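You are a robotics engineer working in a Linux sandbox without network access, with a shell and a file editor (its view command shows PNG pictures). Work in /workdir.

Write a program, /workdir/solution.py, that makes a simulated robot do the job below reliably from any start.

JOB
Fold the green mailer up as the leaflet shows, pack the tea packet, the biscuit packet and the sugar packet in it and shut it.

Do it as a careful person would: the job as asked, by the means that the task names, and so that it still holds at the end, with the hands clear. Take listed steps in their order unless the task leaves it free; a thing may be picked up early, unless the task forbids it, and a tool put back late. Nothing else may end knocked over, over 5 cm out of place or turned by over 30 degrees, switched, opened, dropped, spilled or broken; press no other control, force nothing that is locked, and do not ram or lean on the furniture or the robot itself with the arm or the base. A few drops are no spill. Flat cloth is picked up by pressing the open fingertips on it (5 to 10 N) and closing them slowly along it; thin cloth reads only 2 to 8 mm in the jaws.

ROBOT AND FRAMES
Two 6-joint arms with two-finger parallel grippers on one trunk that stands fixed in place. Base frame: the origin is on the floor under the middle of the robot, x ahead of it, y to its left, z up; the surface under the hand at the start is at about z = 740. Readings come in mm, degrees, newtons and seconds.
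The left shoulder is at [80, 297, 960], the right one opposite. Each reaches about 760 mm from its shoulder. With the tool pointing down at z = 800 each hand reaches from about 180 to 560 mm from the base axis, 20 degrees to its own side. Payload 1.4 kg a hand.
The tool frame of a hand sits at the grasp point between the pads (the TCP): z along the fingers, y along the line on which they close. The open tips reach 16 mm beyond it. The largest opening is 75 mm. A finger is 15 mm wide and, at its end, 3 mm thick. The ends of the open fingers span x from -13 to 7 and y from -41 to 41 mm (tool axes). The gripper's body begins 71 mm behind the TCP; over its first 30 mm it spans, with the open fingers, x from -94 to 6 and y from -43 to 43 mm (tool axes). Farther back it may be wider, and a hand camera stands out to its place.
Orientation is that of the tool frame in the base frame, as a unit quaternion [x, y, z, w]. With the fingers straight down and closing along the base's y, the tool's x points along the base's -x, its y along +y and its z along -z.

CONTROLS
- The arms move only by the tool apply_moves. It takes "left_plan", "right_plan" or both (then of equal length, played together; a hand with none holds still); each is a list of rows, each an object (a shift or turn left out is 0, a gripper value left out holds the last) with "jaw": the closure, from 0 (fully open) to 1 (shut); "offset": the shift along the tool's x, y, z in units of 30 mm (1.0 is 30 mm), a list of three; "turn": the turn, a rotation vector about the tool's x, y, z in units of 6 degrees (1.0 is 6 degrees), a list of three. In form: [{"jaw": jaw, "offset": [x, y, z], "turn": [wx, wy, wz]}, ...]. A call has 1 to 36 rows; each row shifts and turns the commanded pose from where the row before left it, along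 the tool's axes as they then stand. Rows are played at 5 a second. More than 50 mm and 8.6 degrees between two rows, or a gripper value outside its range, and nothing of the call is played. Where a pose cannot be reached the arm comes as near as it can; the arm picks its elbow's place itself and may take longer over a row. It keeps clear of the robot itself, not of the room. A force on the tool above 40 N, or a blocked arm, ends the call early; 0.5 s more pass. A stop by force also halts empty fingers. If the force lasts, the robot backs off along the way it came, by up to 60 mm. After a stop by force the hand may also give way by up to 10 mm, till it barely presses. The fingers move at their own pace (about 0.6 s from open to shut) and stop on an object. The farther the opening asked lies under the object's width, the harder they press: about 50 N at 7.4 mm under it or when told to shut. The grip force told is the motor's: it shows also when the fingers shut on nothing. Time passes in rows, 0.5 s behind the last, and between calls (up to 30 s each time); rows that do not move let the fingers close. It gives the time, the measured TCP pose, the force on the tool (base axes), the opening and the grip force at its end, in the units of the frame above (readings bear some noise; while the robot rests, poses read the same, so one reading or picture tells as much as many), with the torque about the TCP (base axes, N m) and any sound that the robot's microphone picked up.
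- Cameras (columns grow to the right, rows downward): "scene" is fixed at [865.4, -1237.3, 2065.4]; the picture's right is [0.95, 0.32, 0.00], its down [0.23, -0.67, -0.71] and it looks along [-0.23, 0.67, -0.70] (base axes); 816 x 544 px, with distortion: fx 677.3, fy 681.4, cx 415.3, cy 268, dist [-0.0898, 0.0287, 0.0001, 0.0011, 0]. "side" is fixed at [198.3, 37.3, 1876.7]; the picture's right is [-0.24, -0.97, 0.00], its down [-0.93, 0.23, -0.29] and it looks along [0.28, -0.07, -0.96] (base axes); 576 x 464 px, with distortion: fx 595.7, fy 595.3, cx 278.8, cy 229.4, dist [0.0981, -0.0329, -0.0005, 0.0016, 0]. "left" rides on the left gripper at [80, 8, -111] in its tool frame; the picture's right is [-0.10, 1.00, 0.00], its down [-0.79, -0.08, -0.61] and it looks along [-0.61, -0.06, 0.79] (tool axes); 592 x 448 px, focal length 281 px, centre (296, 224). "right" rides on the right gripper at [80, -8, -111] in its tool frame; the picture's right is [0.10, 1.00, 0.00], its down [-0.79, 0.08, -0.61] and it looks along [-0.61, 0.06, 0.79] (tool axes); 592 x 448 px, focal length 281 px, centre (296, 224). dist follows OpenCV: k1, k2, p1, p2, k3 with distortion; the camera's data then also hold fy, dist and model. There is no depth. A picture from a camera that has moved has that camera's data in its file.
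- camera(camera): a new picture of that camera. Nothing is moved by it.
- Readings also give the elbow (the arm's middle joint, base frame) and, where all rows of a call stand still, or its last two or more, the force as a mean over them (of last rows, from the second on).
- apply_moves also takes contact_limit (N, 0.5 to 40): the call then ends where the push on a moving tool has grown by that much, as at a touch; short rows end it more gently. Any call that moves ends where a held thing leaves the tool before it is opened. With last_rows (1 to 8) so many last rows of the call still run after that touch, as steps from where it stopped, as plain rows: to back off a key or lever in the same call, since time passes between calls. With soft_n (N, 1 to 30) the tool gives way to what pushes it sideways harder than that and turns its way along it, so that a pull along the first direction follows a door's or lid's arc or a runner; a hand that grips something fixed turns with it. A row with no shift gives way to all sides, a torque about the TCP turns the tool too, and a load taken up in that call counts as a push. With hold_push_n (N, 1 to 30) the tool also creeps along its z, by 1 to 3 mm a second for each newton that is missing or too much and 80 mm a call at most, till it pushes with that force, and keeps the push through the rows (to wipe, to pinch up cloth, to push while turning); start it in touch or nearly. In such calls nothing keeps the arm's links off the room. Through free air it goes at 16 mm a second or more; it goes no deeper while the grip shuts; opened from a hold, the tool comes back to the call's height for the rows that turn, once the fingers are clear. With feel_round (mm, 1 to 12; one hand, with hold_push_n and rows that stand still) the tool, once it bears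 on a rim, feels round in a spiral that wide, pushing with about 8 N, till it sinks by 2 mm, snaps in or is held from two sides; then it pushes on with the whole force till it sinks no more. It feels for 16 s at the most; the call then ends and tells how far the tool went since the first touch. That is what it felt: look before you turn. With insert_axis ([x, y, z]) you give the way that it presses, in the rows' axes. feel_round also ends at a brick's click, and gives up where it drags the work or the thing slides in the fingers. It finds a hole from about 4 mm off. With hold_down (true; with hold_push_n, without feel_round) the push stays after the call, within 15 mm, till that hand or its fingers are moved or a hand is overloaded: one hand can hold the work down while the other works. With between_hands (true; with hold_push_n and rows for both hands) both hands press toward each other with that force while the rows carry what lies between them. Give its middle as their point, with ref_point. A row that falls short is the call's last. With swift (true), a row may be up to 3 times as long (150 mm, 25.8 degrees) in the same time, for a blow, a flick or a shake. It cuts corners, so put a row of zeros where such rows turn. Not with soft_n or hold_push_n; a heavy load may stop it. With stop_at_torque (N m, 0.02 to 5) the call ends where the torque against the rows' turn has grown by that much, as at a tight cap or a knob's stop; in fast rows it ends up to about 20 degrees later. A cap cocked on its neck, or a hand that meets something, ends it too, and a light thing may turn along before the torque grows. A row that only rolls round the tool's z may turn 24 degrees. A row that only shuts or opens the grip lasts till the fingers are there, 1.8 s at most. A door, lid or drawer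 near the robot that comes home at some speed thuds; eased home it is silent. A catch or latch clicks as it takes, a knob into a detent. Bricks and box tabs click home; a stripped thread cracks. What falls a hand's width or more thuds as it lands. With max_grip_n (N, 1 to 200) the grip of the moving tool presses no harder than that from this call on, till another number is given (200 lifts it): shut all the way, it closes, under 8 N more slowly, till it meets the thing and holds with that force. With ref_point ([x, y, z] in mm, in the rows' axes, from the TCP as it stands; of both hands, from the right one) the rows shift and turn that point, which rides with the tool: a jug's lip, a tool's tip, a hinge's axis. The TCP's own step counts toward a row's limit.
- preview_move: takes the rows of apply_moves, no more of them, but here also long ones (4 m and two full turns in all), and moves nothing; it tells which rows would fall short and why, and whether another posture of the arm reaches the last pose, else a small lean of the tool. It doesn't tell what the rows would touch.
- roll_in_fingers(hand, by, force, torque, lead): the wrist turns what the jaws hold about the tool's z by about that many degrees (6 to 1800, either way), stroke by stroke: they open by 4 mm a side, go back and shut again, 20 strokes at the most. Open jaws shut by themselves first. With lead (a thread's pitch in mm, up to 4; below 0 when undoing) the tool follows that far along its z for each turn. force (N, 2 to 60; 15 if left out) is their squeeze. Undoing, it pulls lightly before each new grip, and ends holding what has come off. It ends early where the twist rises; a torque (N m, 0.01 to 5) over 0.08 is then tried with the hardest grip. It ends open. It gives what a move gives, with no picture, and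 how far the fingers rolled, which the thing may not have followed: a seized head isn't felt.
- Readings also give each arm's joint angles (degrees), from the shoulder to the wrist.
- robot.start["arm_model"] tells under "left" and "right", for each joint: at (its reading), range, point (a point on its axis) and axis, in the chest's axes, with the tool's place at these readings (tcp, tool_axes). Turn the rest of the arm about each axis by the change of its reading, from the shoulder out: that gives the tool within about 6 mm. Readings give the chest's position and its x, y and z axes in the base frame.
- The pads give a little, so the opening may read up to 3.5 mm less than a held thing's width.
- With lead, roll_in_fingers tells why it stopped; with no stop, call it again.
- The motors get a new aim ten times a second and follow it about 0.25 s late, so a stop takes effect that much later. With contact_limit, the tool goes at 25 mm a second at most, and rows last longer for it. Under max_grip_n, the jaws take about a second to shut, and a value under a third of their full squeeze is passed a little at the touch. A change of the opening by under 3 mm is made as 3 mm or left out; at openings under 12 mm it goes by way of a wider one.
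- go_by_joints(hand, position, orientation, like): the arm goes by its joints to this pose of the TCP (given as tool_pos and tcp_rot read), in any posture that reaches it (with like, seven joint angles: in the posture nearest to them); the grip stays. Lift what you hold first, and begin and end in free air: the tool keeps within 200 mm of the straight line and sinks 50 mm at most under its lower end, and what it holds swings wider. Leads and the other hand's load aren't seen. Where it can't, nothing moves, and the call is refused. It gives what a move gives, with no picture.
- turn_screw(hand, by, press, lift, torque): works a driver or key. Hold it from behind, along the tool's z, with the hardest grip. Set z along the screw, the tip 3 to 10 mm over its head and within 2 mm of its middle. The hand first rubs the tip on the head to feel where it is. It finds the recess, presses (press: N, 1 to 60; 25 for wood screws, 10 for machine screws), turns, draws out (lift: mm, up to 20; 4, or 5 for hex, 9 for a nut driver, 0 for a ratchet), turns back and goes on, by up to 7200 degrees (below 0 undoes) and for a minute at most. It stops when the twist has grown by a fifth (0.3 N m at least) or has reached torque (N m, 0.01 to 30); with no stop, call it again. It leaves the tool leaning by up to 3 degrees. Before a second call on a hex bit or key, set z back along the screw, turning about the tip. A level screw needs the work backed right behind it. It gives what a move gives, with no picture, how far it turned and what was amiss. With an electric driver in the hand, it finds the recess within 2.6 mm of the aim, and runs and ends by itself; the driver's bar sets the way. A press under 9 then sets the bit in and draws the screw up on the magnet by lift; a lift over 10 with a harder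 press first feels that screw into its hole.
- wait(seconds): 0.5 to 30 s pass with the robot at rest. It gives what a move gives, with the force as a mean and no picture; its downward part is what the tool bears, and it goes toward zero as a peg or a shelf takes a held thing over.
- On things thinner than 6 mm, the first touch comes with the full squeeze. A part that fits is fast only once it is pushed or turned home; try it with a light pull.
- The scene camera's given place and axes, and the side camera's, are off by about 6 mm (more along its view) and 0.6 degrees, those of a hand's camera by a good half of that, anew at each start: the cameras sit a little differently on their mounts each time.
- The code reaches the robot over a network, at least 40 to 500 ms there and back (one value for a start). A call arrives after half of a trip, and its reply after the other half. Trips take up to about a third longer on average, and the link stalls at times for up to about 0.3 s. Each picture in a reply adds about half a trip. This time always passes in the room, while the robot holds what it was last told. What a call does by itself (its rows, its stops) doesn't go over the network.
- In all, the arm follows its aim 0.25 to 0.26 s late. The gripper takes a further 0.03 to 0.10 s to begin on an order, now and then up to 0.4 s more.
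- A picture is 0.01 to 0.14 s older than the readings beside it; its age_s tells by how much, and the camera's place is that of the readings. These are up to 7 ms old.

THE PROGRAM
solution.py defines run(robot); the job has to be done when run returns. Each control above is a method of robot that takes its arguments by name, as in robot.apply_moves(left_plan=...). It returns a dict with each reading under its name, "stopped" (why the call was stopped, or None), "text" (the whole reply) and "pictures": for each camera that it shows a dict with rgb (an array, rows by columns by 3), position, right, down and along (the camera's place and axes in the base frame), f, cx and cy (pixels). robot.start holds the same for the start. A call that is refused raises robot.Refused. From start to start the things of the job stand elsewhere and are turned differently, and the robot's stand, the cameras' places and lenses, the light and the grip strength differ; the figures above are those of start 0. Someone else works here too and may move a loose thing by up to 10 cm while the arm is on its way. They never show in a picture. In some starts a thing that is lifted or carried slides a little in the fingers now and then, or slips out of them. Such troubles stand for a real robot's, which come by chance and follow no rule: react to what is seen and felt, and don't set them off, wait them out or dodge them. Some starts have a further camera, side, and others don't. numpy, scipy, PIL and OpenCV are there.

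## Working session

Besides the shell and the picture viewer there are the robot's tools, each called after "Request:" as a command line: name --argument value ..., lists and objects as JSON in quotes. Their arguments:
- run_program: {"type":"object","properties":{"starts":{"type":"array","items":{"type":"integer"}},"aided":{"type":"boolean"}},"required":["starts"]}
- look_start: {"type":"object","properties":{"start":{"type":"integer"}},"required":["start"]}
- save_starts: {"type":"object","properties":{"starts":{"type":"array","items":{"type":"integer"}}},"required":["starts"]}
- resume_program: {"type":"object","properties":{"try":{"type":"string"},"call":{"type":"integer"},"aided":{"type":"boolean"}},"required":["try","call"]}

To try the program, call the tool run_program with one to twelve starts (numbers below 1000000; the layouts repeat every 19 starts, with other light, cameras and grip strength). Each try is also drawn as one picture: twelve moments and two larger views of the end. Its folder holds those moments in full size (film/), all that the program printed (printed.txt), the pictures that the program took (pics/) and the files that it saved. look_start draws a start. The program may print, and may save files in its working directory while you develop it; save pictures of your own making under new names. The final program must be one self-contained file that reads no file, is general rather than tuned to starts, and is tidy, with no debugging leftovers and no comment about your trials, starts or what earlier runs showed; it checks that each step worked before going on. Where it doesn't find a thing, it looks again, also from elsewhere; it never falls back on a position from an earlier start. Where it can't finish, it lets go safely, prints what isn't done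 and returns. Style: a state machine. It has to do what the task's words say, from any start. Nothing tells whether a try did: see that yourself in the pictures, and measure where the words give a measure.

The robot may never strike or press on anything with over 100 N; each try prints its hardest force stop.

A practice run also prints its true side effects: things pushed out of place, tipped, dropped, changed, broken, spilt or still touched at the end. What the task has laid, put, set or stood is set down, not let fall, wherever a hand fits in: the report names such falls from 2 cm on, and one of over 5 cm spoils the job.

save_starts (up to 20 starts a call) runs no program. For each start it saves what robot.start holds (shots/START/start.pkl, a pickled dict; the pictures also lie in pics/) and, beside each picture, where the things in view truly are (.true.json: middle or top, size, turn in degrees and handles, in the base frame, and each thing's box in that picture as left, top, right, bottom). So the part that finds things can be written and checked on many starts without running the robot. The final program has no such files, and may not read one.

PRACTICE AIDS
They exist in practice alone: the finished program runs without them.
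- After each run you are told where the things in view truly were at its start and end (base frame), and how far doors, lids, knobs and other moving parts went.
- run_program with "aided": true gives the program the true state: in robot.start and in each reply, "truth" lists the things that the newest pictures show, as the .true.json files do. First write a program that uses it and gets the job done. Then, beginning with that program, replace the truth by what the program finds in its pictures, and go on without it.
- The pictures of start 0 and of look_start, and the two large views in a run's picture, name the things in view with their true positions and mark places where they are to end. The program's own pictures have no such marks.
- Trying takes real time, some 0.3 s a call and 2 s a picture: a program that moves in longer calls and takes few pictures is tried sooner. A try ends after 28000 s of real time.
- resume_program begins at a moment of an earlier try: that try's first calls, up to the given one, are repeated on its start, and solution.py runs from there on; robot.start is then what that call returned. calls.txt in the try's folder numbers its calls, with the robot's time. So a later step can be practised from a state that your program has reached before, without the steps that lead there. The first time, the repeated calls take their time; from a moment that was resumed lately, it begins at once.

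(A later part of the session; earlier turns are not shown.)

```bash
cd /workdir; cat dev/steps.py; cat /tmp/d.py; cat solution.py
```

```text
from bot import *
from model import frames
L,R='left','right'; H=(L,R)
OTHER={L:R,R:L}; NONE=np.zeros(3)
ROOM=Frame([0,0,740],rz(-90))
def up(p,dz): return np.array(p,float)+[0,0,dz]
def on(panel,xyz,**angles):
    Rm,t=frames(angles)[panel]; return Rm@np.array(xyz,float)+t,Rm
def go(b,h,way,**kw): return b.move(**{h:way},**kw)
def tip(b,h,pad=0,box=None): a=b.arm[h]; return (box or b.box).of(h,a.here(a.goal.force),pad)
def raised(a,dz): return a._replace(p=a.p+[0,0,dz],force=NONE)
def rise(b,hs,z=130,w=None):
    ways={}
    for h in ([hs] if isinstance(hs,str) else hs):
        g=b.arm[h].goal; dz=max(0,z-b.box.of(h,g)[2]); ways[h]=[raised(g,0),raised(g,dz)._replace(w=g.w if w is None else w)]
    b.move(**ways,step=40)
def press(b,h,xyz,o,force,w=0,pad=0,above=40):
    box=b.box; A=lambda p,f=0:box.aim(h,p,o,w,(0,0,-f),pad); xyz=up(xyz,clearance(o,w,pad))
    go(b,h,A(up(xyz,above)),step=40,turn=8)
    go(b,h,[A(up(xyz,6)),A(up(xyz,-2))],step=12)
    go(b,h,A(xyz,force),tag='press')
def pry(b,h,edge,radius,angle=70,push=14,o=(10,0,-90),w=40):
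    box=b.box; A=lambda p,f=NONE:box.aim(h,p,o,w,f,-1); x,y=edge; z=clearance(o,w,-1)
    go(b,h,A((x+10,y,30)),step=40,turn=8)
    go(b,h,[A((x+10,y,z+6)),A((x+10,y,z-3))],step=12)
    go(b,h,A((x+10,y,z),(0,0,-3))); z=tip(b,h,-1,box)[2]
    g=OTHER[h]; hold=b.arm[g].goal
    go(b,h,[A((x,y,z),(-2,0,-3))],step=5)
    b.move(**{h:A((x,y,z),(-push,0,-3)),g:hold._replace(force=hold.force+A(NONE,(push*.4,0,0)).force)}); x=tip(b,h,-1,box)[0]
    go(b,h,[A((x-radius*(1-cs(a)),y,z+radius*sn(a)),(-push*cs(a)-sn(a),0,cs(a)-push*sn(a))) for a in np.arange(3,angle+1,5)],step=5,tag='pry')
    b.move(**{h:[raised(b.arm[h].goal,0),A((x+5,y,radius+20))],g:hold},tag='off')
def grasps(h,c,yaw,w):
    out=[]
    for flip in (0,180):
        for t in range(-45,46,5):
            Rm=rz(yaw+flip)@ry(t)@np.diag([1.,-1,-1]); z=740+2+clearance(ry(t)@np.diag([1.,-1,-1]))
            a=Aim(np.array([*c[:2],z])-Rm@TIP,Rm,w,NONE); m=min(ik(h,a.p+[0,0,dz],a.R)[1] for dz in (0,90))
            out.append((min(m,15)-abs(t)*.2,a))
    return max(out,key=lambda x:x[0])
def lean(h,a,margin=14):
    t=a.p+a.R@TIP; axis=np.cross(unit([t[0]-60,t[1]-300*SIDE[h],0]),[0,0,1])
    for d in range(0,46,3):
        Rm=rotv(axis*np.radians(d))@a.R
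        if ik(h,t-Rm@TIP,Rm)[1]>margin: break
    return a._replace(p=t-Rm@TIP,R=Rm)
def shut(b,h,w,force=200):
    go(b,h,b.arm[h].goal._replace(w=w),opts={'max_grip_n':force})
    for _ in range(4):
        w0=b.arm[h].w; b.wait(.5)
        if abs(b.arm[h].w-w0)<.5: break
    return b.arm[h].w
def park(b,name,spot):
    c,yaw,size=b.mem[name]; h=L if c[1]>0 else R; m,a=grasps(h,c,yaw,min(75,size[1]+24)); print('grasp',m)
    go(b,h,raised(a,90),step=40,turn=8); go(b,h,[raised(a,20),a],tag='down',hold=1)
    print(shut(b,h,size[1]-10,25)); a=b.arm[h].goal
    t=max((Aim(np.array([*spot,a.p[2]])+rz(d)@np.r_[(a.p-c)[:2],0],rz(d)@a.R,a.w,NONE) for d in (-yaw,180-yaw)),key=lambda t:ik(h,t.p,t.R)[1])
    go(b,h,[raised(a,25),raised(t,25),raised(t,10),t],step=35,turn=8,tag='set'); shut(b,h,75); go(b,h,raised(t._replace(w=75),120),step=40); print(b.mem[name])
def heading(box): return np.degrees(np.arctan2(box.B[1,0],box.B[0,0]))
def drag(b,centre,yaw,force=9):
    c0,B0=b.box.c,b.box.B; turn=np.clip((yaw-heading(b.box)+180)%360-180,-60,60)
    m0=c0+B0@[0,40,0]; m1=np.array([*centre,740.])+rz(yaw)@[0,40,0]
    def A(h,u,z,f=0):
        fr=Frame(m0+(m1-m0)*u,rz(-90)); d=turn*(u-.5); m=-SIDE[h]
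        return fr.aim(h,(105*cs(d),105*m*sn(d),z+2),(30,-50,-45),0,(0,0,-f))
    b.move(**{h:A(h,0,60) for h in H},step=40,turn=8)
    b.move(**{h:[A(h,0,10),A(h,0,1)] for h in H},step=12)
    def way(h):
        out=[A(h,0,3,force)]
        for u in np.linspace(0,1,9)[1:]:
            a=A(h,u,3,force); v=a.p-A(h,u-.05,3).p; out.append(a._replace(force=a.force+.6*force*v/max(np.linalg.norm(v),.5)))
        return out
    b.move(**{h:way(h) for h in H},step=12,tag='drag',hold=1); rise(b,H,60); b.angles()
def against(b,h,panel,xy,ang,o,force,w=0,pad=0,gap=0,side=0,box=None):
    p,Rm=on(panel,(*xy,3*side),**ang); n=Rm[:,2]*(1-2*side)
    return (box or b.box).aim(h,p-n*(clearance(o,w,pad,n)+gap),o,w,n*force,pad)
def mixo(a,c,u): u=np.clip(u,0,1); return tuple(np.array(a,float)*(1-u)+np.array(c,float)*u)
def world(b,h,tilt,az,roll):
    m=-SIDE[h]; return rz(-m*(heading(b.box)+90))@tool(tilt,az,roll)
def flipped(box,al):
    Rm=rx(-al); piv=np.array([0,59,1.5]); return Frame(box.c+box.B@(piv-Rm@piv),box.B@Rm)
def ear_up(b):
    hold=world(b,L,20,-20,-20)
    b.move(left=b.box.aim(L,(55,-92,60),hold),right=b.box.aim(R,(154,-92,60),(10,0,-90),40),step=40,turn=8)
    press(b,L,(55,-92,3),hold,22)
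    pry(b,R,(144,-92),54)
    rise(b,L,40); b.save('e')
FORK=(62,-70,-90)
def enter(b,x):
    o=FORK; w=60; box=b.box; z=clearance(o,w,-1); A=lambda p,f=NONE:box.aim(R,p,o,w,f,-1)
    go(b,R,[A((140,-140,60)),A((140,-138,z+8))],step=35,turn=8)
    go(b,R,A((140,-136,z-3),(0,0,-2)),step=6); z=tip(b,R,-1,box)[2]+2
    go(b,R,A((140,-136,z)))
    go(b,R,A((128,-116,z)),step=6,tag='under')
    go(b,R,A((x,-118,z+1),(-3,0,0)),step=8,tag='in')
def flip(b):
    press(b,L,(30,104,3),(50,45,-60),15); enter(b,100); box=b.box; w=60
    def S(al,f,y=-100,w=w,x=100,o=FORK):
        fr=flipped(box,al); n=box.B.T@fr.B[:,2]; p=box.B.T@(fr.c+fr.B@[x,y,0]-box.c)
        return box.aim(R,p-n*clearance(o,w,-1,n),o,w,n*f,-1)
    go(b,R,[S(5,1,-116),S(15,2,-108),S(25,2.5)]+[S(a,2.7) for a in (40,55,70,85,100,110,117)],step=14,tag='flip')
    b.wait(8); b.angles()
    go(b,R,[S(a,f) for a,f in ((105,1),(90,0),(75,0),(60,0),(48,0))],step=15,tag='ease')
    def T(al,w,y=-100):
        o=mixo(FORK,(45,-75,-90),al/55); fr=flipped(box,al); p=box.B.T@(fr.c+fr.B@[70,y,1.5]-box.c); p[2]=max(p[2],clearance(o,w)+8)
        return box.aim(R,p,o,w)
    go(b,R,[S(48,0,x=70),T(56,60,-95)],step=12,tag='fork'); go(b,R,T(56,25,-95),hold=2)
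    g=b.arm[L].goal; go(b,L,[raised(g,0),box.aim(L,(120,130,50),(50,40,-60)),box.aim(L,(230,130,100),(45,20,-70))],tag='away')
    go(b,R,[T(a,25) for a in (45,30,15,5)],step=12,tag='topple')
    go(b,R,T(5,25,-145),tag='out'); b.save('t')
def back(b):
    box=b.box; o=(55,-85,-90); push=world(b,L,58,1,-138); A=lambda p:box.aim(R,p,o)
    b.move(right=[box.aim(R,(75,-135,65),(48,-75,-90),25),A((20,-60,50))],left=box.aim(L,(195,150,80),world(b,L,55,-8,-125)),step=40,turn=8)
    press(b,R,(0,-33,3),o,13,above=25); box=b.box
    S=lambda t,f,x=55:against(b,L,'lid',(x,146),{'back':t},push,f,box=box)
    go(b,L,[box.aim(L,(130,142,66),push),S(42,0,75),S(45,0)],step=15,tag='behind'); b.pic(L,'behind')
    for ts in ((55,70,85),(100,115),(130,140,148)): go(b,L,[S(t,np.clip((t-45)/15,0,5.5)) for t in ts],step=12,tag='sweep')
    b.pic('scene','b140'); b.wait(15); b.angles()
    go(b,L,[S(t,f) for t,f in ((130,2),(110,0),(90,0),(68,0))],step=15,tag='ease')
    go(b,L,[box.aim(L,(175,115,95),push),box.aim(L,(225,50,110),(35,0,-60))],tag='off')
    g=b.arm[R].goal; go(b,R,[raised(g,0),A((60,-100,60))]); b.save('k')
def front(b):
    press(b,L,(15,0,3),(25,-10,10),19,above=90); enter(b,92); box=b.box; w=60
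    S=lambda t,f,x,y=-111,o=FORK,w=w:against(b,R,'front',(x,y),{'front':t},o,f,w,-1,box=box)
    go(b,R,[S(t,min(5,t/4),90,min(-111,-118+t/4)) for t in (10,20,30,45,60,75,88)],step=10,tag='sweep')
    o=(50,-75,-90); go(b,R,[S(t,0,90) for t in (70,50,30)]+[S(30,0,90,-145),S(28,0,60,-145,o)],step=15,tag='ease'); go(b,R,S(28,0,45,-145,o,0),hold=2)
    rise(b,L,30); press(b,L,(15,24,3),(35,-12,0),14,above=20); b.save('f1')
def sweep(b,h,ways,tag='sweep',step=12,share=.8):
    g=OTHER[h]; hold=b.arm[g].goal; base=hold.force*[0,0,1]
    for way in ways:
        f=way[-1].force*[1,1,0]; p0=b.arm[h].goal; n=max(1,int(sum(np.ceil(np.linalg.norm(y.p-x.p)/step) for x,y in zip([p0]+way,way)))); f0=b.arm[g].goal.force
        b.move(**{h:way,g:[hold._replace(force=f0+(base-share*f-f0)*(k+1)/n) for k in range(n)]},step=step,tag=tag)
def front2(b,o=(55,-75,-90)):
    box=b.box; S=lambda t,f,y=-119:against(b,R,'front',(15,y),{'front':t},o,f,box=box)
    sweep(b,R,[[S(t,np.clip((t-38)/10.5,0,7.5)) for t in ts] for ts in ((32,45,60),(75,90),(105,120),(132,146))])
    b.pic('scene','s140'); b.wait(30); b.angles(); b.wait(30); b.angles()
    sweep(b,R,[[S(t,f) for t,f in ((130,3),(110,1),(90,0),(72,0))]],step=15,tag='back')
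    go(b,R,box.aim(R,(60,-110,130),(40,-60,-90)),tag='off'); rise(b,L,120); b.save('f2')
def wall_aim(box,h,x,angle,r=52,w=30,force=NONE,lift=0,tilt=0,lean=None):
    p,Rm=on('front',(x,-59-r,1.5),front=angle)
    return box.aim(h,up(p,lift),rx(90-(angle if lean is None else lean))@tool(tilt,0,0),w,force)
import sys; sys.path.insert(0,'/workdir/dev')
from dry import *
import steps
from steps import *
for pl in eval(sys.argv[1]):
    b=Dry(*pl); print(pl)
    for f in sys.argv[2:]:
        n=len(b.log); quiet(lambda:eval(f,dict(vars(steps),b=b))); print(' ',f,b.worst(max(n,1)))
import sys; sys.path.insert(0,'/workdir/dev')
from steps import *
def run(robot):
    b=Bot(robot,('036','f1')); print(b.ang)
    front2(b)
    for _ in range(3): b.wait(15); print(b.ang['front'],b.ang['back'])
    b.pic('scene','b')
```

```bash
cd /workdir; cat dev/kin.py dev/model.py dev/dry.py dev/geo.py dev/plan.py dev/mont.py dev/common.py dev/out.sh; ls runs/037_start12 runs/037_start12/pics
```

```text
import numpy as np
from scipy.spatial.transform import Rotation as Rot
SIDE={'left':1,'right':-1}
UPPER,FORE,FORE_OFF,WRIST,TOOL_Z,TOOL_X=264.0,252.3,np.radians(13.75),73.9,166.4,44.0
LO=np.array([-148,-88,2,-88,2,-118.]);HI=np.array([173,118,175,88,178,118.])
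def unit(v): v=np.asarray(v,float); return v/np.linalg.norm(v)
def rotv(v): return Rot.from_rotvec(v).as_matrix()
def rx(d): return rotv([np.radians(d),0,0])
def ry(d): return rotv([0,np.radians(d),0])
def rz(d): return rotv([0,0,np.radians(d)])
def fk(hand,q,links=False):
    s=SIDE[hand]
    A=rz(-s*q[0]); p=np.array([60.,300.*s,960.])+A@[20,0,0]; pts=[p]
    B=A@ry(q[1]); p=p+B@[0,0,UPPER]; pts.append(p)
    B=B@ry(q[2]); p=p+B@[-FORE*np.sin(FORE_OFF),0,FORE*np.cos(FORE_OFF)]; pts.append(p)
    B=B@ry(q[3]); p=p+B@[0,0,WRIST]; pts.append(p)
    R=B@rx(-s*(q[4]-90))@rz(-s*q[5]); p=p+R@[TOOL_X,0,TOOL_Z]
    return (p,R,pts,B) if links else (p,R)
def ik(hand,p,R):
    s=SIDE[hand]
    W=p-R@[TOOL_X,0,TOOL_Z]-[60.,300.*s,960.]
    az=np.arctan2(W[1],W[0]); M=rotv([0,0,-az])@R; z=M[:,2]
    phi=np.arctan2(z[0],z[2])%(2*np.pi); b=-np.arcsin(np.clip(z[1],-1,1))
    N=(rotv([0,phi,0])@rotv([b,0,0])).T@M; roll=np.arctan2(N[1,0],N[0,0])
    r=np.hypot(W[0],W[1])-20-WRIST*np.sin(phi); h=W[2]-WRIST*np.cos(phi)
    c=(r*r+h*h-UPPER**2-FORE**2)/(2*UPPER*FORE)
    e=np.arccos(np.clip(c,-1,1))
    q2=np.arctan2(r,h)-np.arctan2(FORE*np.sin(e),UPPER+FORE*np.cos(e)); q4=e+FORE_OFF
    q=np.degrees([-s*az,q2,q4,phi-q2-q4,np.pi/2-s*b,-s*roll])
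    margin=min((q-LO).min(),(HI-q).min(),np.degrees(e)-15 if c<1 else -15-100*(c-1))
    return q,margin
def q6(r,hand): return np.delete(np.array(r[hand+'_joint angles'],float),2)
def pose(r,hand): return np.array(r[hand+'_tool_pos'],float),Rot.from_quat(r[hand+'_tcp_rot']).as_matrix()
def jac(hand,q,tp=(0,0,0)):
    p,R=fk(hand,q); P=p+R@np.asarray(tp,float); J=np.zeros((6,6))
    for j in range(6):
        d=np.array(q,float); d[j]+=1e-3; p2,R2=fk(hand,d)
        J[:3,j]=(p2+R2@np.asarray(tp,float)-P)/np.radians(1e-3)/1000; J[3:,j]=Rot.from_matrix(R2@R.T).as_rotvec()/np.radians(1e-3)
    return J
import numpy as np, cv2
from kin import *
TABLE=740.0; CARD=3.0
def _panels():
    def full(half): return half+[(-x,y) for x,y in half[::-1]]
    P={'base':(None,None,None,full([(93.3,-59),(93.3,59)])),
       'front':('base',(0,-59),(-1,0),full([(90,-131),(90,-59)])),
       'back':('base',(0,59),(1,0),full([(90,59),(90,132)])),
       'lid':('back',(0,132),(1,0),full([(82,132),(82,246.5)])),
       'tuck':('lid',(0,246.5),(1,0),full([(77,246.5),(77,294),(75.5,301.5),(71,308),(64.5,312.5),(57,314)]))}
    for s,n in ((1,'R'),(-1,'L')):
        def m(pts): return [(s*x,y) for x,y in pts][::s]
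        ax=(0,-s)
        P['outer'+n]=('base',(s*93.3,0),ax,m([(93.3,-60),(166.5,-60),(166.5,60),(93.3,60)]))
        P['top'+n]=('outer'+n,(s*166.5,0),ax,m([(166.5,-56),(173,-56),(173,56),(166.5,56)]))
        P['inner'+n]=('top'+n,(s*173,0),ax,m([(173,-56),(245,-53.5),(245,53.5),(173,56)]))
        P['fear'+n]=('front',(s*90,0),ax,m([(90,-129),(119.5,-128),(144,-114.5),(144,-68),(139,-63),(90,-62.5)]))
        P['bear'+n]=('back',(s*90,0),ax,m([(90,62.5),(139,63),(144,68),(144,114.5),(119.5,128),(90,129)]))
        P['wing'+n]=('lid',(s*82,0),ax,m([(82,135),(92,137),(101,140.5),(112,146.5),(122,154),(131,163.5),(146,183),(146,217.5),(82,240)]))
    return P
PANELS=_panels()
def frames(angles):
    F={'base':(np.eye(3),np.zeros(3))}
    for n,(par,piv,ax,_) in PANELS.items():
        if par:
            R0,t0=F[par]; a=angles.get(n,0.0)
            if a==0: F[n]=(R0,t0); continue
            R=cv2.Rodrigues(np.radians(a)*np.array([*ax,0.]))[0]; c=np.array([*piv,CARD/2])
            F[n]=(R0@R,R0@(c-R@c)+t0)
    return F
def proj(cam,P):
    P=np.asarray(P,float); d=P-np.asarray(cam['position'])
    x=d@np.asarray(cam['right']);y=d@np.asarray(cam['down']);z=np.maximum(d@np.asarray(cam['along']),1e-3)
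    x=x/z;y=y/z
    if cam.get('dist') is not None:
        k1,k2,p1,p2,k3=cam['dist']; r2=np.minimum(x*x+y*y,1.0); g=1+k1*r2+k2*r2*r2+k3*r2**3
        x,y=x*g+2*p1*x*y+p2*(r2+2*x*x), y*g+p1*(r2+2*y*y)+2*p2*x*y
    return np.stack([cam['f']*x+cam['cx'],cam.get('fy',cam['f'])*y+cam['cy']],-1)
def inside(poly,pts,margin=0.0):
    poly=np.asarray(poly,float); e=np.roll(poly,-1,0)-poly; n=np.stack([e[:,1],-e[:,0]],1)/np.linalg.norm(e,axis=1)[:,None]
    return ((pts@n.T-(poly*n).sum(1))<margin).all(-1)
def outline(step=4.0):
    pts,nor,own=[],[],[]
    for n,(_,_,_,poly) in PANELS.items():
        poly=np.array(poly,float)
        for a,b in zip(poly,np.roll(poly,-1,0)):
            L=np.linalg.norm(b-a); k=max(1,int(L/step)); out=np.array([b[1]-a[1],a[0]-b[0]])/L
            for u in (np.arange(k)+.5)/k: pts.append(a+(b-a)*u); nor.append(out); own.append(n)
    pts,nor,own=np.array(pts),np.array(nor),np.array(own)
    cover=lambda d:np.any([inside(p[3],pts+d*nor) for p in PANELS.values()],0)
    return pts,nor,own,~cover(0.4),~cover(0.4)&~cover(2)&~cover(5)
def sample(img,uv): return cv2.remap(img,uv[...,0].astype(np.float32),uv[...,1].astype(np.float32),cv2.INTER_LINEAR,borderMode=cv2.BORDER_REPLICATE)
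PTS,NOR,OWN,CUT,FREE=outline()
def fit_flat(cam,c,B,reach=(14,8,4,3,2,2),prior=(30,30,30,.1,.1,.2)):
    im=cv2.GaussianBlur(cam['rgb'].astype(np.float32),(0,0),0.7); G=im[...,1]-im[...,0]; S=im.sum(2)+30; h,w=G.shape
    P=np.c_[PTS[FREE],np.full(FREE.sum(),CARD)]; N=np.c_[NOR[FREE],np.zeros(FREE.sum())]
    x=np.zeros(6); W=lambda x,P:(P@rotv(x[3:]).T+x[:3])@B.T+c
    for r in reach:
        uv=proj(cam,W(x,P)); t=proj(cam,W(x,P+np.cross([0,0,1],N)))-uv; n=np.stack([t[:,1],-t[:,0]],1); n/=np.linalg.norm(n,axis=1)[:,None]+1e-9
        n*=np.sign(((proj(cam,W(x,P+N))-uv)*n).sum(1))[:,None]
        s=np.arange(-r-3,r+3.01,.5); L=uv[:,None]+s[None,:,None]*n[:,None]
        g=sample(G,L); b=sample(S,L); d=(g[:,4:-8]-g[:,8:-4]); 
        ok=(g[:,:-12]/b[:,:-12]>0.07)&(g[:,12:]/b[:,12:]<0.04)&(b[:,12:]>0.9*b[:,:-12])
        k=np.argmax(d*ok,1).clip(1,d.shape[1]-2); i=np.arange(len(k)); good=ok[i,k]&(uv>3).all(1)&(uv<[w-4,h-4]).all(1)
        den=d[i,k-1]-2*d[i,k]+d[i,k+1]; off=s[6:-6][k]+.5*np.clip(.5*(d[i,k-1]-d[i,k+1])/np.minimum(den,-1e-6),-1,1)
        T=uv+off[:,None]*n
        for _ in range(3):
            u0=proj(cam,W(x,P)); e=((u0-T)*n).sum(1)
            J=np.stack([((proj(cam,W(x+np.eye(6)[j]*st,P))-u0)*n).sum(1)/st for j,st in enumerate([.1]*3+[1e-3]*3)],1)
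            wt=good/(1+(e/(r/4))**2)/0.7**2; Pr=np.diag(1/np.array(prior,float)**2)
            x=x-np.linalg.solve(J.T@(J*wt[:,None])+Pr,J.T@(wt*e)+Pr@x)
    return c+B@x[:3],B@rotv(x[3:]),int((good&(abs(e)<1.2)).sum()),float(np.median(abs(e[good]))) if good.any() else 9,x
import sys,io,contextlib,pickle
from bot import *
import bot,geo
bot.DRY.append(1)
def coarse(h,a):
    P,N=geo.world(h,(a.p,a.R),round(a.w/15)*15); return P[::5],N[::5]
class Dry(Bot):
    def __init__(s,x,y,yaw,verbose=False):
        class Rb: start=pickle.load(open('/workdir/shots/12/start.pkl','rb'))
        Bot.__init__(s,Rb); s.box=Frame([x,y,740],rz(yaw)); s.raw=''; s.verbose=verbose; s.log=[]; s.r={'stopped':None}; s.snaps=[]
    def save(s,n): pass
    def pic(s,*a): pass
    def wait(s,t=0): pass
    def angles(s): pass
    def check(s,rows,paths,tag):
        res=dict(joint=99,board=99,leaf=99,hands=99,dp=0); n=len(next(iter(rows.values())))
        for k in sorted(set(list(range(0,n,3))+[n-1])):
            cur={h:rows[h][k] if h in rows else s.arm[h].sent for h in SIDE}; W={h:coarse(h,cur[h]) for h in SIDE}
            for h in rows:
                P=W[h][0]; res['joint']=min(res['joint'],ik(h,cur[h].p,cur[h].R)[1])
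                res['board']=min(res['board'],np.maximum(P[:,0]-153,P[:,2]-872).min()); res['leaf']=min(res['leaf'],np.maximum(np.maximum(600+(P[:,2]-740).clip(0)*.25-P[:,0],P[:,1]+130),P[:,2]-1010).min())
            res['hands']=min(res['hands'],geo.cKDTree(W['left'][0]).query(W['right'][0],distance_upper_bound=99)[0].min())
        for k in range(0,max(map(len,paths.values())),2):
            cur={h:paths[h][min(k,len(paths[h])-1)] if h in paths else s.arm[h].goal for h in SIDE}; W={h:coarse(h,cur[h]) for h in SIDE}
            res['hands']=min(res['hands'],geo.cKDTree(W['left'][0]).query(W['right'][0],distance_upper_bound=99)[0].min())
        for h in rows:
            a=s.arm[h]; a.sent=rows[h][-1]; a.q=a.plan(a.goal)[0]; a.w=a.goal.w; a.raw=fk(h,a.q); res['dp']=max(res['dp'],np.linalg.norm(a.sent.p-a.raw[0]))
            res['joint']=min([res['joint']]+[ik(h,p.p,p.R)[1] for p in paths[h]])
        s.log.append((tag or sys._getframe(2).f_code.co_name+':'+str(sys._getframe(2).f_lineno),res)); s.snaps.append((tag,{h:s.arm[h].goal for h in SIDE}))
        return True
    def worst(s,start=1):
        out=''
        for k in ('joint','board','leaf','hands','dp'):
            i=start+int(np.argmin([r[k]*(-1 if k=='dp' else 1) for _,r in s.log[start:]])); out+=f'{k} {s.log[i][1][k]:.0f}@{i}{s.log[i][0]}  '
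        return out
def quiet(f,*a,**k):
    with contextlib.redirect_stdout(io.StringIO()): return f(*a,**k)
import numpy as np, cv2
from scipy.spatial import cKDTree, ConvexHull
from kin import *
from model import PANELS, frames, CARD
from PIL import Image, ImageDraw
# hand as convex pieces in tool frame
SEC=[(16,-4.5,6.5,2),(-11,-28,6.5,6.5),(-32,-48,6.5,14),(-52,-92,6.5,22),(-62,-92,6.5,22)]
def boxv(x,y,z): return np.array([[a,b,c] for a in x for b in y for c in z],float)
def cyl(c,ax,r,h0,h1):
    ax=np.array(ax,float); u=np.cross(ax,[.3,.5,.8]); u/=np.linalg.norm(u); v=np.cross(ax,u)
    return np.array([np.array(c)+ax*h+r*(u*np.cos(t)+v*np.sin(t)) for h in (h0,h1) for t in np.arange(12)*np.pi/6])
def pieces(hand,w):
    out=[]
    for s in (1,-1):
        for i,(a,b) in enumerate(zip(SEC,SEC[1:])):
            out.append((f'f{"+-"[s<0]}{i}',np.vstack([boxv((q[1],q[2]),(s*w/2,s*(w/2+q[3])),(q[0],)) for q in (a,b)])))
    out.append(('body',boxv((-94,6),(-45,45),(-60,-101))))
    out.append(('motor',cyl((-44,0,0),(0,0,1),30,-195,-101)))
    y=8*SIDE[hand]; A=ry(-37.6)
    out.append(('cam',boxv((-21,21),(-21,21),(-23,2))@A.T+[80,y,-111]))
    out.append(('stalk',boxv((-15,85),(y-10,y+10),(-140,-125))))
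    return out
_c={}
def cloud(hand,w,step=3.0):
    k=(hand,round(w),step)
    if k not in _c:
        P=[];N=[]
        for n,v in pieces(hand,w):
            st=step if n[0]=='f' else 2.5*step
            for t in ConvexHull(v).simplices:
                a,b,c=v[t]; m=int(max(np.linalg.norm(b-a),np.linalg.norm(c-a),np.linalg.norm(c-b))/st)+1
                p=np.array([a+(b-a)*i/m+(c-a)*j/m for i in range(m+1) for j in range(m+1-i)]); P.append(p); N+=[n]*len(p)
        P=np.vstack(P); _,i=np.unique(np.round(P/(step/2)),axis=0,return_index=True); _c[k]=(P[i],np.array(N)[i])
    return _c[k]
def arm_pieces(hand,pose):
    q,m=ik(hand,*pose); p,R,pts,B=fk(hand,q,True)
    return [('j5',cyl(pts[3],B[:,0],30,-35,65)),('j4',cyl(pts[2],B[:,1],32,-38,38)),('l4',cyl(pts[2],B[:,2],28,0,74)),('fore',cyl(pts[1],unit(pts[2]-pts[1]),28,0,252))]
def world(hand,pose,w,arm=True):
    P,N=cloud(hand,w); P=P@pose[1].T+pose[0]
    if arm:
        for n,v in arm_pieces(hand,pose):
            v=np.vstack([v[:12]+(v[12:]-v[:12])*u for u in np.linspace(0,1,12)]); P=np.vstack([P,v]); N=np.r_[N,[n]*len(v)]
    return P,N
def hands(pl,wl,pr,wr):
    A,NA=world('left',pl,wl); B,NB=world('right',pr,wr); d,i=cKDTree(A).query(B); k=d.argmin(); return round(d[k],1),str(NA[i[k]]),str(NB[k])
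def polydist(poly,p):
    poly=np.asarray(poly,float); e=np.roll(poly,-1,0)-poly; d=p[:,None]-poly[None]
    u=np.clip((d*e).sum(-1)/(e*e).sum(-1),0,1); dist=np.linalg.norm(d-u[...,None]*e,axis=-1).min(1)
    ins=((e[:,0]*d[...,1]-e[:,1]*d[...,0])>=0).all(1); return np.where(ins,-dist,dist)
def card(hand,pose,w,fr,angles,lim=8):
    P,N=world(hand,pose,w); Q=(P-fr[0])@fr[1]; out={}
    if Q[:,2].min()<lim: out['table']=(round(Q[:,2].min(),1),str(N[Q[:,2].argmin()]))
    for n,(R,t) in frames(angles).items():
        L=(Q-t)@R; dz=np.abs(L[:,2]-CARD/2)-CARD/2; m=dz<lim
        if not m.any(): continue
        dp=polydist(PANELS[n][3],L[m,:2]); d=np.where((dp<0)|(dz[m]<0),np.maximum(dp,dz[m]),np.hypot(dp,dz[m])); k=d.argmin()
        if d[k]<lim: out[n]=(round(d[k],1),str(N[m][k]))
    return out
def draw(fr,angles,hs,views=((200,25),(270,5),(180,89)),size=440,span=520,centre=(0,0,70)):
    polys=[]
    for n,(R,t) in frames(angles).items():
        v=np.c_[np.array(PANELS[n][3],float),np.full(len(PANELS[n][3]),1.5)]; polys.append(((v@R.T+t)@fr[1].T+fr[0],(70,170,100),True))
    for hand,pose,w in hs:
        for n,v in [(n,v@pose[1].T+pose[0]) for n,v in pieces(hand,w)]+arm_pieces(hand,pose):
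            for t in ConvexHull(v).simplices: polys.append((v[t],(200,120,110) if hand=='left' else (110,130,210),False))
    W=Image.new('RGB',(size*len(views),size),'white'); c=fr[0]+fr[1]@np.array(centre,float)
    for i,(az,el) in enumerate(views):
        e=rz(az)@ry(-el)@[1,0,0]; r=rz(az)@[0,1,0]; u=np.cross(e,r); Z=np.full((size,size),-1e9); I=np.full((size,size,3),245,np.uint8); yy,xx=np.mgrid[:size,:size]
        for v,col,edge in polys:
            s=np.stack([(v-c)@r,-(v-c)@u,(v-c)@e],1)*size/span+[size/2,size/2,0]; n=np.cross(s[1]-s[0],s[2]-s[0]); n/=np.linalg.norm(n)+1e-9
            x0,y0=np.clip(s[:,:2].min(0).astype(int)-1,0,size); x1,y1=np.clip(s[:,:2].max(0).astype(int)+2,0,size)
            if x1<=x0 or y1<=y0: continue
            m=np.zeros((y1-y0,x1-x0),np.uint8); pp=np.round(s[:,:2]-[x0,y0]).astype(np.int32); cv2.fillConvexPoly(m,pp,1)
            if edge: cv2.polylines(m,[pp],True,2)
            z=np.clip(s[0,2]-(n[0]*(xx[y0:y1,x0:x1]-s[0,0])+n[1]*(yy[y0:y1,x0:x1]-s[0,1]))/(n[2] if abs(n[2])>1e-3 else 1e-3),s[:,2].min(),s[:,2].max())
            k=(m>0)&(z>Z[y0:y1,x0:x1]); Z[y0:y1,x0:x1][k]=z[k]; I[y0:y1,x0:x1][k]=np.array(col)*(.55+.45*abs(n@unit([.4,-.5,.75]))); I[y0:y1,x0:x1][k&(m==2)]=20
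        W.paste(Image.fromarray(I),(size*i,0))
    return W
def stack(ims,out='/workdir/tmp/a.png',cols=1):
    w,h=ims[0].size; W=Image.new('RGB',(w*cols,h*((len(ims)+cols-1)//cols)))
    for i,im in enumerate(ims): W.paste(im,(i%cols*w,i//cols*h))
    W.save(out)
import numpy as np, itertools
from scipy.ndimage import distance_transform_edt
from bot import *
import geo
from geo import draw,stack
from model import PANELS,frames,CARD,inside
BOX=Frame([412,15,740],rz(-90))
def place(x,y,yaw): BOX.c=np.array([x,y,740.]); BOX.B=rz(yaw)
G0=np.array([-330,-300,-12.]); GS=3.0; GN=(220,220,110)
def grid(angles,ignore=(),hand='right'):
    if hand=='left': angles=mirror(angles); ignore=mirror({k:0 for k in ignore})
    occ=np.ones(GN,bool)
    for n,(R,t) in frames(angles).items():
        if n in ignore: continue
        poly=np.array(PANELS[n][3],float); lo,hi=poly.min(0),poly.max(0)
        p=np.stack(np.meshgrid(np.arange(lo[0],hi[0]+.1,2),np.arange(lo[1],hi[1]+.1,2)),-1).reshape(-1,2); p=p[inside(poly,p,.1)]
        i=np.round((np.c_[p,np.full(len(p),1.5)]@R.T+t-G0)/GS).astype(int); i=i[((i>=0)&(i<GN)).all(1)]; occ[tuple(i.T)]=False
    return (distance_transform_edt(occ)*GS-2).astype(np.float32)
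def sparse(hand,w):
    P,N=geo.cloud(hand,w); d=np.linalg.norm(P[:,[0,2]]-TIP[[0,2]],axis=1); out=[]
    for lo,hi,st in ((0,35,3.5),(35,999,8)):
        Q=P[(d>=lo)&(d<hi)]; _,i=np.unique(np.round(Q/st),axis=0,return_index=True); out.append(Q[i])
    return np.vstack(out)
def mirror(angles): return {(k[:-1]+{'L':'R','R':'L'}[k[-1]] if k[-1] in 'LR' else k):v for k,v in angles.items()}
def aim(hand,f,o):
    w=f.get('w',0); pad=f.get('pad',0); p=np.array(f['xyz'],float)
    if 'n' in f: p=p-np.array(f['n'])*clearance(o,w,pad,f['n'])
    return BOX.aim(hand,p,o,w,pad=pad)
def pushing(panel,xy,ang,side=0,**kw):
    R,t=frames(ang)[panel]; key=panel
    return dict(xyz=R@[*xy,3*side]+t,n=R[:,2]*(1-2*side),ang=ang,ignore=(panel,)+kw.pop('ignore',()),push=(panel,),sign=1-2*side,**kw)
def score(hand,f,O):
    """f: xyz,w,pad,ang,ignore,other(Aim),free(mm from tip that may touch). Returns slack per orientation and its parts."""
    box=BOX; w=f.get('w',0); P=sparse(hand,w); D=grid(f.get('ang',{}),f.get('ignore',()),hand); m=-SIDE[hand]; pad=f.get('pad',0)
    d=np.linalg.norm(P[:,[0,2]]-TIP[[0,2]],axis=1); use=d>f.get('free',16)
    if pad: use|=(P[:,1]*m*pad<0)&f.get('other_finger',True); d=np.where(P[:,1]*m*pad<0,np.maximum(d,40),d) if f.get('other_finger',True) else d
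    near=P[(d<90)&(d>12)]; nw=1/np.clip(d[(d<90)&(d>12)]/60,.25,1); FR=frames(f.get('ang',{}))
    P=P[use]; wt=1/np.clip(d[use]/60,.25,1); oth='left' if hand=='right' else 'right'
    tree=geo.cKDTree(geo.world(oth,f['other'][:2],f['other'].w)[0]) if f.get('other') is not None else None
    out=np.full((len(O),5),-99.); Q=np.zeros((len(O),6))
    for i,o in enumerate(O):
        a=aim(hand,f,o); q,mg=ik(hand,a.p,a.R); out[i,0]=mg; Q[i]=q
        if mg<2: continue
        W=P@a.R.T+a.p; L=(W-box.c)@box.B; out[i,1]=(L[:,2]*wt).min()
        if out[i,1]<-2: continue
        g=np.clip(np.round((L-G0)/GS).astype(int),0,np.array(GN)-1); out[i,2]=(D[tuple(g.T)]*wt).min()
        for n in f.get('push',()):
            R,t=FR[n]; K=((near@a.R.T+a.p-box.c)@box.B*[m,1,1]-t)@R; k=inside(PANELS[n][3],K[:,:2],1.0)
            if k.any(): out[i,2]=min(out[i,2],((1.5+f.get('sign',1)*(1.5-K[k,2])-1.0)*nw[k]).min())
        if out[i,2]<-4: continue
        _,_,pts,B=fk(hand,q,True); ctr=np.array([pts[3],pts[2],(pts[2]+pts[3])/2,pts[3]+45*B[:,0]]+[pts[2]+(pts[1]-pts[2])*u for u in (.25,.5)])
        g=np.clip(np.round(((ctr-box.c)@box.B-G0)/GS).astype(int),0,np.array(GN)-1); out[i,2]=min(out[i,2],D[tuple(g.T)].min()-40)
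        A=np.vstack([W[::7],ctr]); r=np.r_[np.zeros(len(W[::7])),np.full(len(ctr),38)]
        board=np.maximum(A[:,0]-150,A[:,2]-890)-r; leaf=np.maximum(np.maximum(585+(A[:,2]-740)*.25-A[:,0],A[:,1]+140),A[:,2]-1010)-r
        out[i,3]=min(board.min(),leaf.min(),(A[:,2]-740-r)[-6:].min()); out[i,4]=(tree.query(A,distance_upper_bound=120)[0].clip(0,120)-r).min() if tree else 120
    slack=np.min([out[:,0]*.8,out[:,1]*1.2,out[:,2],out[:,3]*.5,(out[:,4]-25)*.5],0)
    return slack,out,Q
def orients(tilts=range(0,71,10),azs=range(-120,121,15),rolls=range(-180,180,15)):
    return [(t,a,r) for t in tilts for a in (azs if t else [0]) for r in rolls]
def search(hand,F,O=None,cap=14,smooth=.04,top=1):
    O=O or orients(); S=[]
    for f in F:
        Of=f.get('O',O); s,out,Q=score(hand,f,Of); k=np.argsort(-s)[:700]; k=k[s[k]>min(-3,s.max()-2)]
        S.append(([Of[i] for i in k],s[k],out[k],Q[k],Rot.from_matrix([tool(*Of[i]) for i in k]).as_quat()))
    cost=lambda s:np.maximum(cap-s,0)**2/cap-.01*np.minimum(s,30)
    C=cost(S[0][1]); back=[]
    for a,b in zip(S,S[1:]):
        d=2*np.degrees(np.arccos(np.clip(np.abs(a[4]@b[4].T),0,1))); T=C[:,None]+smooth*d+smooth*d*d/20+100*(np.abs(a[3][:,None]-b[3][None]).max(-1)>60); back.append(T.argmin(0)); C=T.min(0)+cost(b[1])
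    res=[]
    for j in np.argsort(C)[:top]:
        idx=[j]
        for bk in back[::-1]: idx.append(bk[idx[-1]])
        idx=idx[::-1]; res.append([s[0][i] for s,i in zip(S,idx)])
        for f,s,i in zip(F,S,idx): print(np.round(f['xyz']),s[0][i],'slack %.0f'%s[1][i],'joint,table,card,room,other',s[2][i].round(0),'best %.0f'%s[1].max())
        print()
    return res[0]
def check(hand,F,O):
    for f,o in zip(F,O):
        s,out,Q=score(hand,f,[o]); print(np.round(f['xyz']),o,'slack %.0f'%s[0],out[0].round(0),Q[0].round(0))
def show(hand,F,O,views=((200,25),(270,8)),cols=2,**kw):
    oth='left' if hand=='right' else 'right'; ims=[]
    for f,o in zip(F,O):
        a=aim(hand,f,o); hs=[(hand,a[:2],a.w)]
        if f.get('other') is not None: hs.append((oth,f['other'][:2],f['other'].w))
        ims.append(draw((BOX.c,BOX.B),mirror(f.get('ang',{})) if hand=='left' else f.get('ang',{}),hs,views=views,size=400,**kw))
    stack(ims,cols=cols)

def fixed(hand,F,O,top=3,rows=None):
    S=np.array([score(hand,f,O)[0] for f in F]); m=(S if rows is None else S[rows]).min(0)+.02*S.clip(-5,25).mean(0)
    for k in np.argsort(-m)[:top]: print(O[k],S[:,k].round(0))
    return O[int(np.argmax(m))]
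import sys,pickle,glob,os,numpy as np
from PIL import Image,ImageDraw
def mont(run,names,cols=3,out='/workdir/tmp/a.png',sc=1.0):
    ims=[]
    for n in names:
        n,*crop=n.split(':')
        f=f'{run}/{n}.pkl'
        im=Image.fromarray(pickle.load(open(f,'rb'))['pic']['rgb']) if os.path.exists(f) else Image.open(glob.glob(f'{run}/pics/{n}*.png')[0])
        if crop: im=im.crop(tuple(map(int,crop[0].split(','))))
        k=min(592*sc/im.width,448*sc/im.height); im=im.resize((int(im.width*k),int(im.height*k)),Image.BICUBIC)
        ImageDraw.Draw(im).text((4,4),n,fill=(255,0,0),font_size=16); ims.append(im)
    w,h=int(592*sc),int(448*sc); cols=min(cols,len(ims))
    W=Image.new('RGB',(w*cols,h*((len(ims)+cols-1)//cols)))
    for i,im in enumerate(ims): W.paste(im,(i%cols*w,i//cols*h))
    W.save(out)
if __name__=='__main__':
    run=sys.argv[1]; run=sorted(glob.glob('/workdir/runs/*'))[-1] if run=='.' else glob.glob(f'/workdir/runs/{run}*')[0]
    mont(run,sys.argv[2:],cols=int(os.environ.get('C',3)),sc=float(os.environ.get('S',1)))
import pickle,json,numpy as np,cv2
def load(s): return pickle.load(open(f'/workdir/shots/{s}/start.pkl','rb'))
def truth(s):
    st=load(s); th={}
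    for c in st['pictures']:
        for t in json.load(open(f'/workdir/shots/{s}/pics/000_{c}.true.json'))['things']: th[t['name']]=t
    return th
def proj(cam,P):
    P=np.asarray(P,float); d=P-np.asarray(cam['position'])
    x=d@np.asarray(cam['right']);y=d@np.asarray(cam['down']);z=d@np.asarray(cam['along'])
    x=x/z;y=y/z
    if cam.get('dist') is not None:
        k1,k2,p1,p2,k3=cam['dist']; r2=x*x+y*y; g=1+k1*r2+k2*r2*r2+k3*r2**3
        x,y=x*g+2*p1*x*y+p2*(r2+2*x*x), y*g+p1*(r2+2*y*y)+2*p2*x*y
    return np.stack([cam['f']*x+cam['cx'],cam.get('fy',cam['f'])*y+cam['cy']],-1)
def rect(cam,c,yaw,xr,yr,res=1.0,z=743):
    xs=np.arange(xr[0],xr[1],res); ys=np.arange(yr[1],yr[0],-res)
    X,Y=np.meshgrid(xs,ys); a=np.radians(yaw)
    P=np.stack([c[0]+X*np.cos(a)-Y*np.sin(a),c[1]+X*np.sin(a)+Y*np.cos(a),np.full_like(X,z)],-1)
    uv=proj(cam,P).astype(np.float32)
    return cv2.remap(cam['rgb'],uv[...,0],uv[...,1],cv2.INTER_CUBIC)
#!/bin/bash
cut -c1-${W:-230} $(ls -d /workdir/runs/* | tail -1)/printed.txt | head -${1:-60}
runs/037_start12:
b.pkl
calls.txt
film
film.png
pics
printed.txt
s140.pkl
solution.py
state_f2.pkl

runs/037_start12/pics:
121_scene.json
121_scene.png
134_scene.json
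134_scene.png
```

View /workdir/start0/pics/000_scene.png

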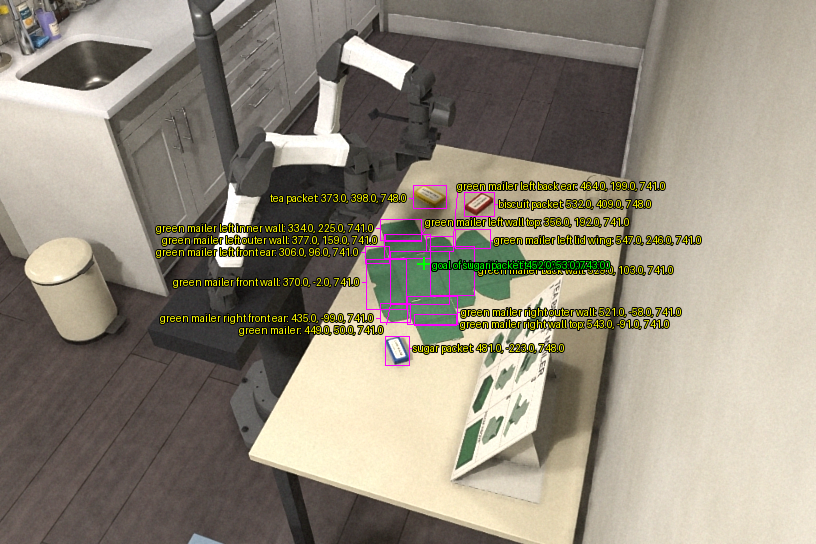

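```bash
cd /workdir; S=1.3 python3 dev/mont.py 037 b:330,130,630,360; cat runs/037_start12/printed.txt | cut -c1-200 | tail -20
```

```text
{'fearR': 15.2, 'front': 38.2, 'outerR': 0.0, 'innerL': -0.0, 'topR': 0.0, 'topL': -0.1, 'fearL': 0.1, 'innerR': -0.0, 'outerL': 0.1, 'bearR': -1.0, 'back': 79.0, 'bearL': -1.0, 'wingL': 0.1, 'lid': 0
89 sweep r at[ 15.9 -94.8  46.8] e[ 0.9 -1.6 -4.3] F[ 0.4 -1.6 -4. ] w0 89 sweep l at[10.2 23.2  7.5] e[-5.5 -1.4  0.2] F[ 3.6 -0.4 19.6] w0 | [412.0, 45.0, 741.0] -50.0 0 front=58
90 sweep r at[ 17.4 -63.9  58.7] e[ 2.4 -0.2 -2.8] F[ 0.3 -5.5  1.1] w0 90 sweep l at[ 9.3 21.9  7.8] e[-6.5 -2.7  0.5] F[ 2.   1.4 18.1] w0 | [412.0, 45.0, 741.0] -50.0 0 front=91
91 sweep r at[ 18.5 -33.6  49.3] e[ 2.8 -0.7 -6. ] F[ 0.1 -6.4  2.3] w0 91 sweep l at[ 8.7 21.3  7.6] e[-6.3 -2.7  0.4] F[ 2.1  3.2 17. ] w0 | [412.0, 46.0, 741.0] -50.0 0 fearR=2 front=121 back=78
92 sweep r at[ 18.  -16.2  34.8] e[ 2.2 -4.2 -3.5] F[ 0.8 -9.9 10. ] w0 92 sweep l at[ 7.8 22.7  8.3] e[-7.2 -1.3  1. ] F[ 1.3  0.6 17.5] w0 | [412.0, 46.0, 741.0] -50.0 0 fearR=-16 front=143 fearL=-1
| [413.0, 46.0, 741.0] -50.0 0 fearR=-25 front=145 fearL=-24
| [414.0, 46.0, 741.0] -50.0 0 
96 back r at[ 12.9 -84.9  56.7] e[-1.6 -0.5 -0.4] F[-0.8  2.2 -1.4] w0 96 back l at[ 9.7 25.5  8.4] e[-6.6  3.   1.1] F[ 1.6 -2.2 17.8] w0 | [414.0, 46.0, 741.0] -50.0 0 fearR=-7 front=87 fearL=-10
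97 off r at[  58.1 -115.9  130.5] e[-1.4 -3.7  0.5] F[-1.3 -0.5 -1.9] w0 | [414.0, 46.0, 741.0] -50.0 0 
SAVED f2 call 98
86.9 78.1
86.9 78.1
86.9 78.1
```

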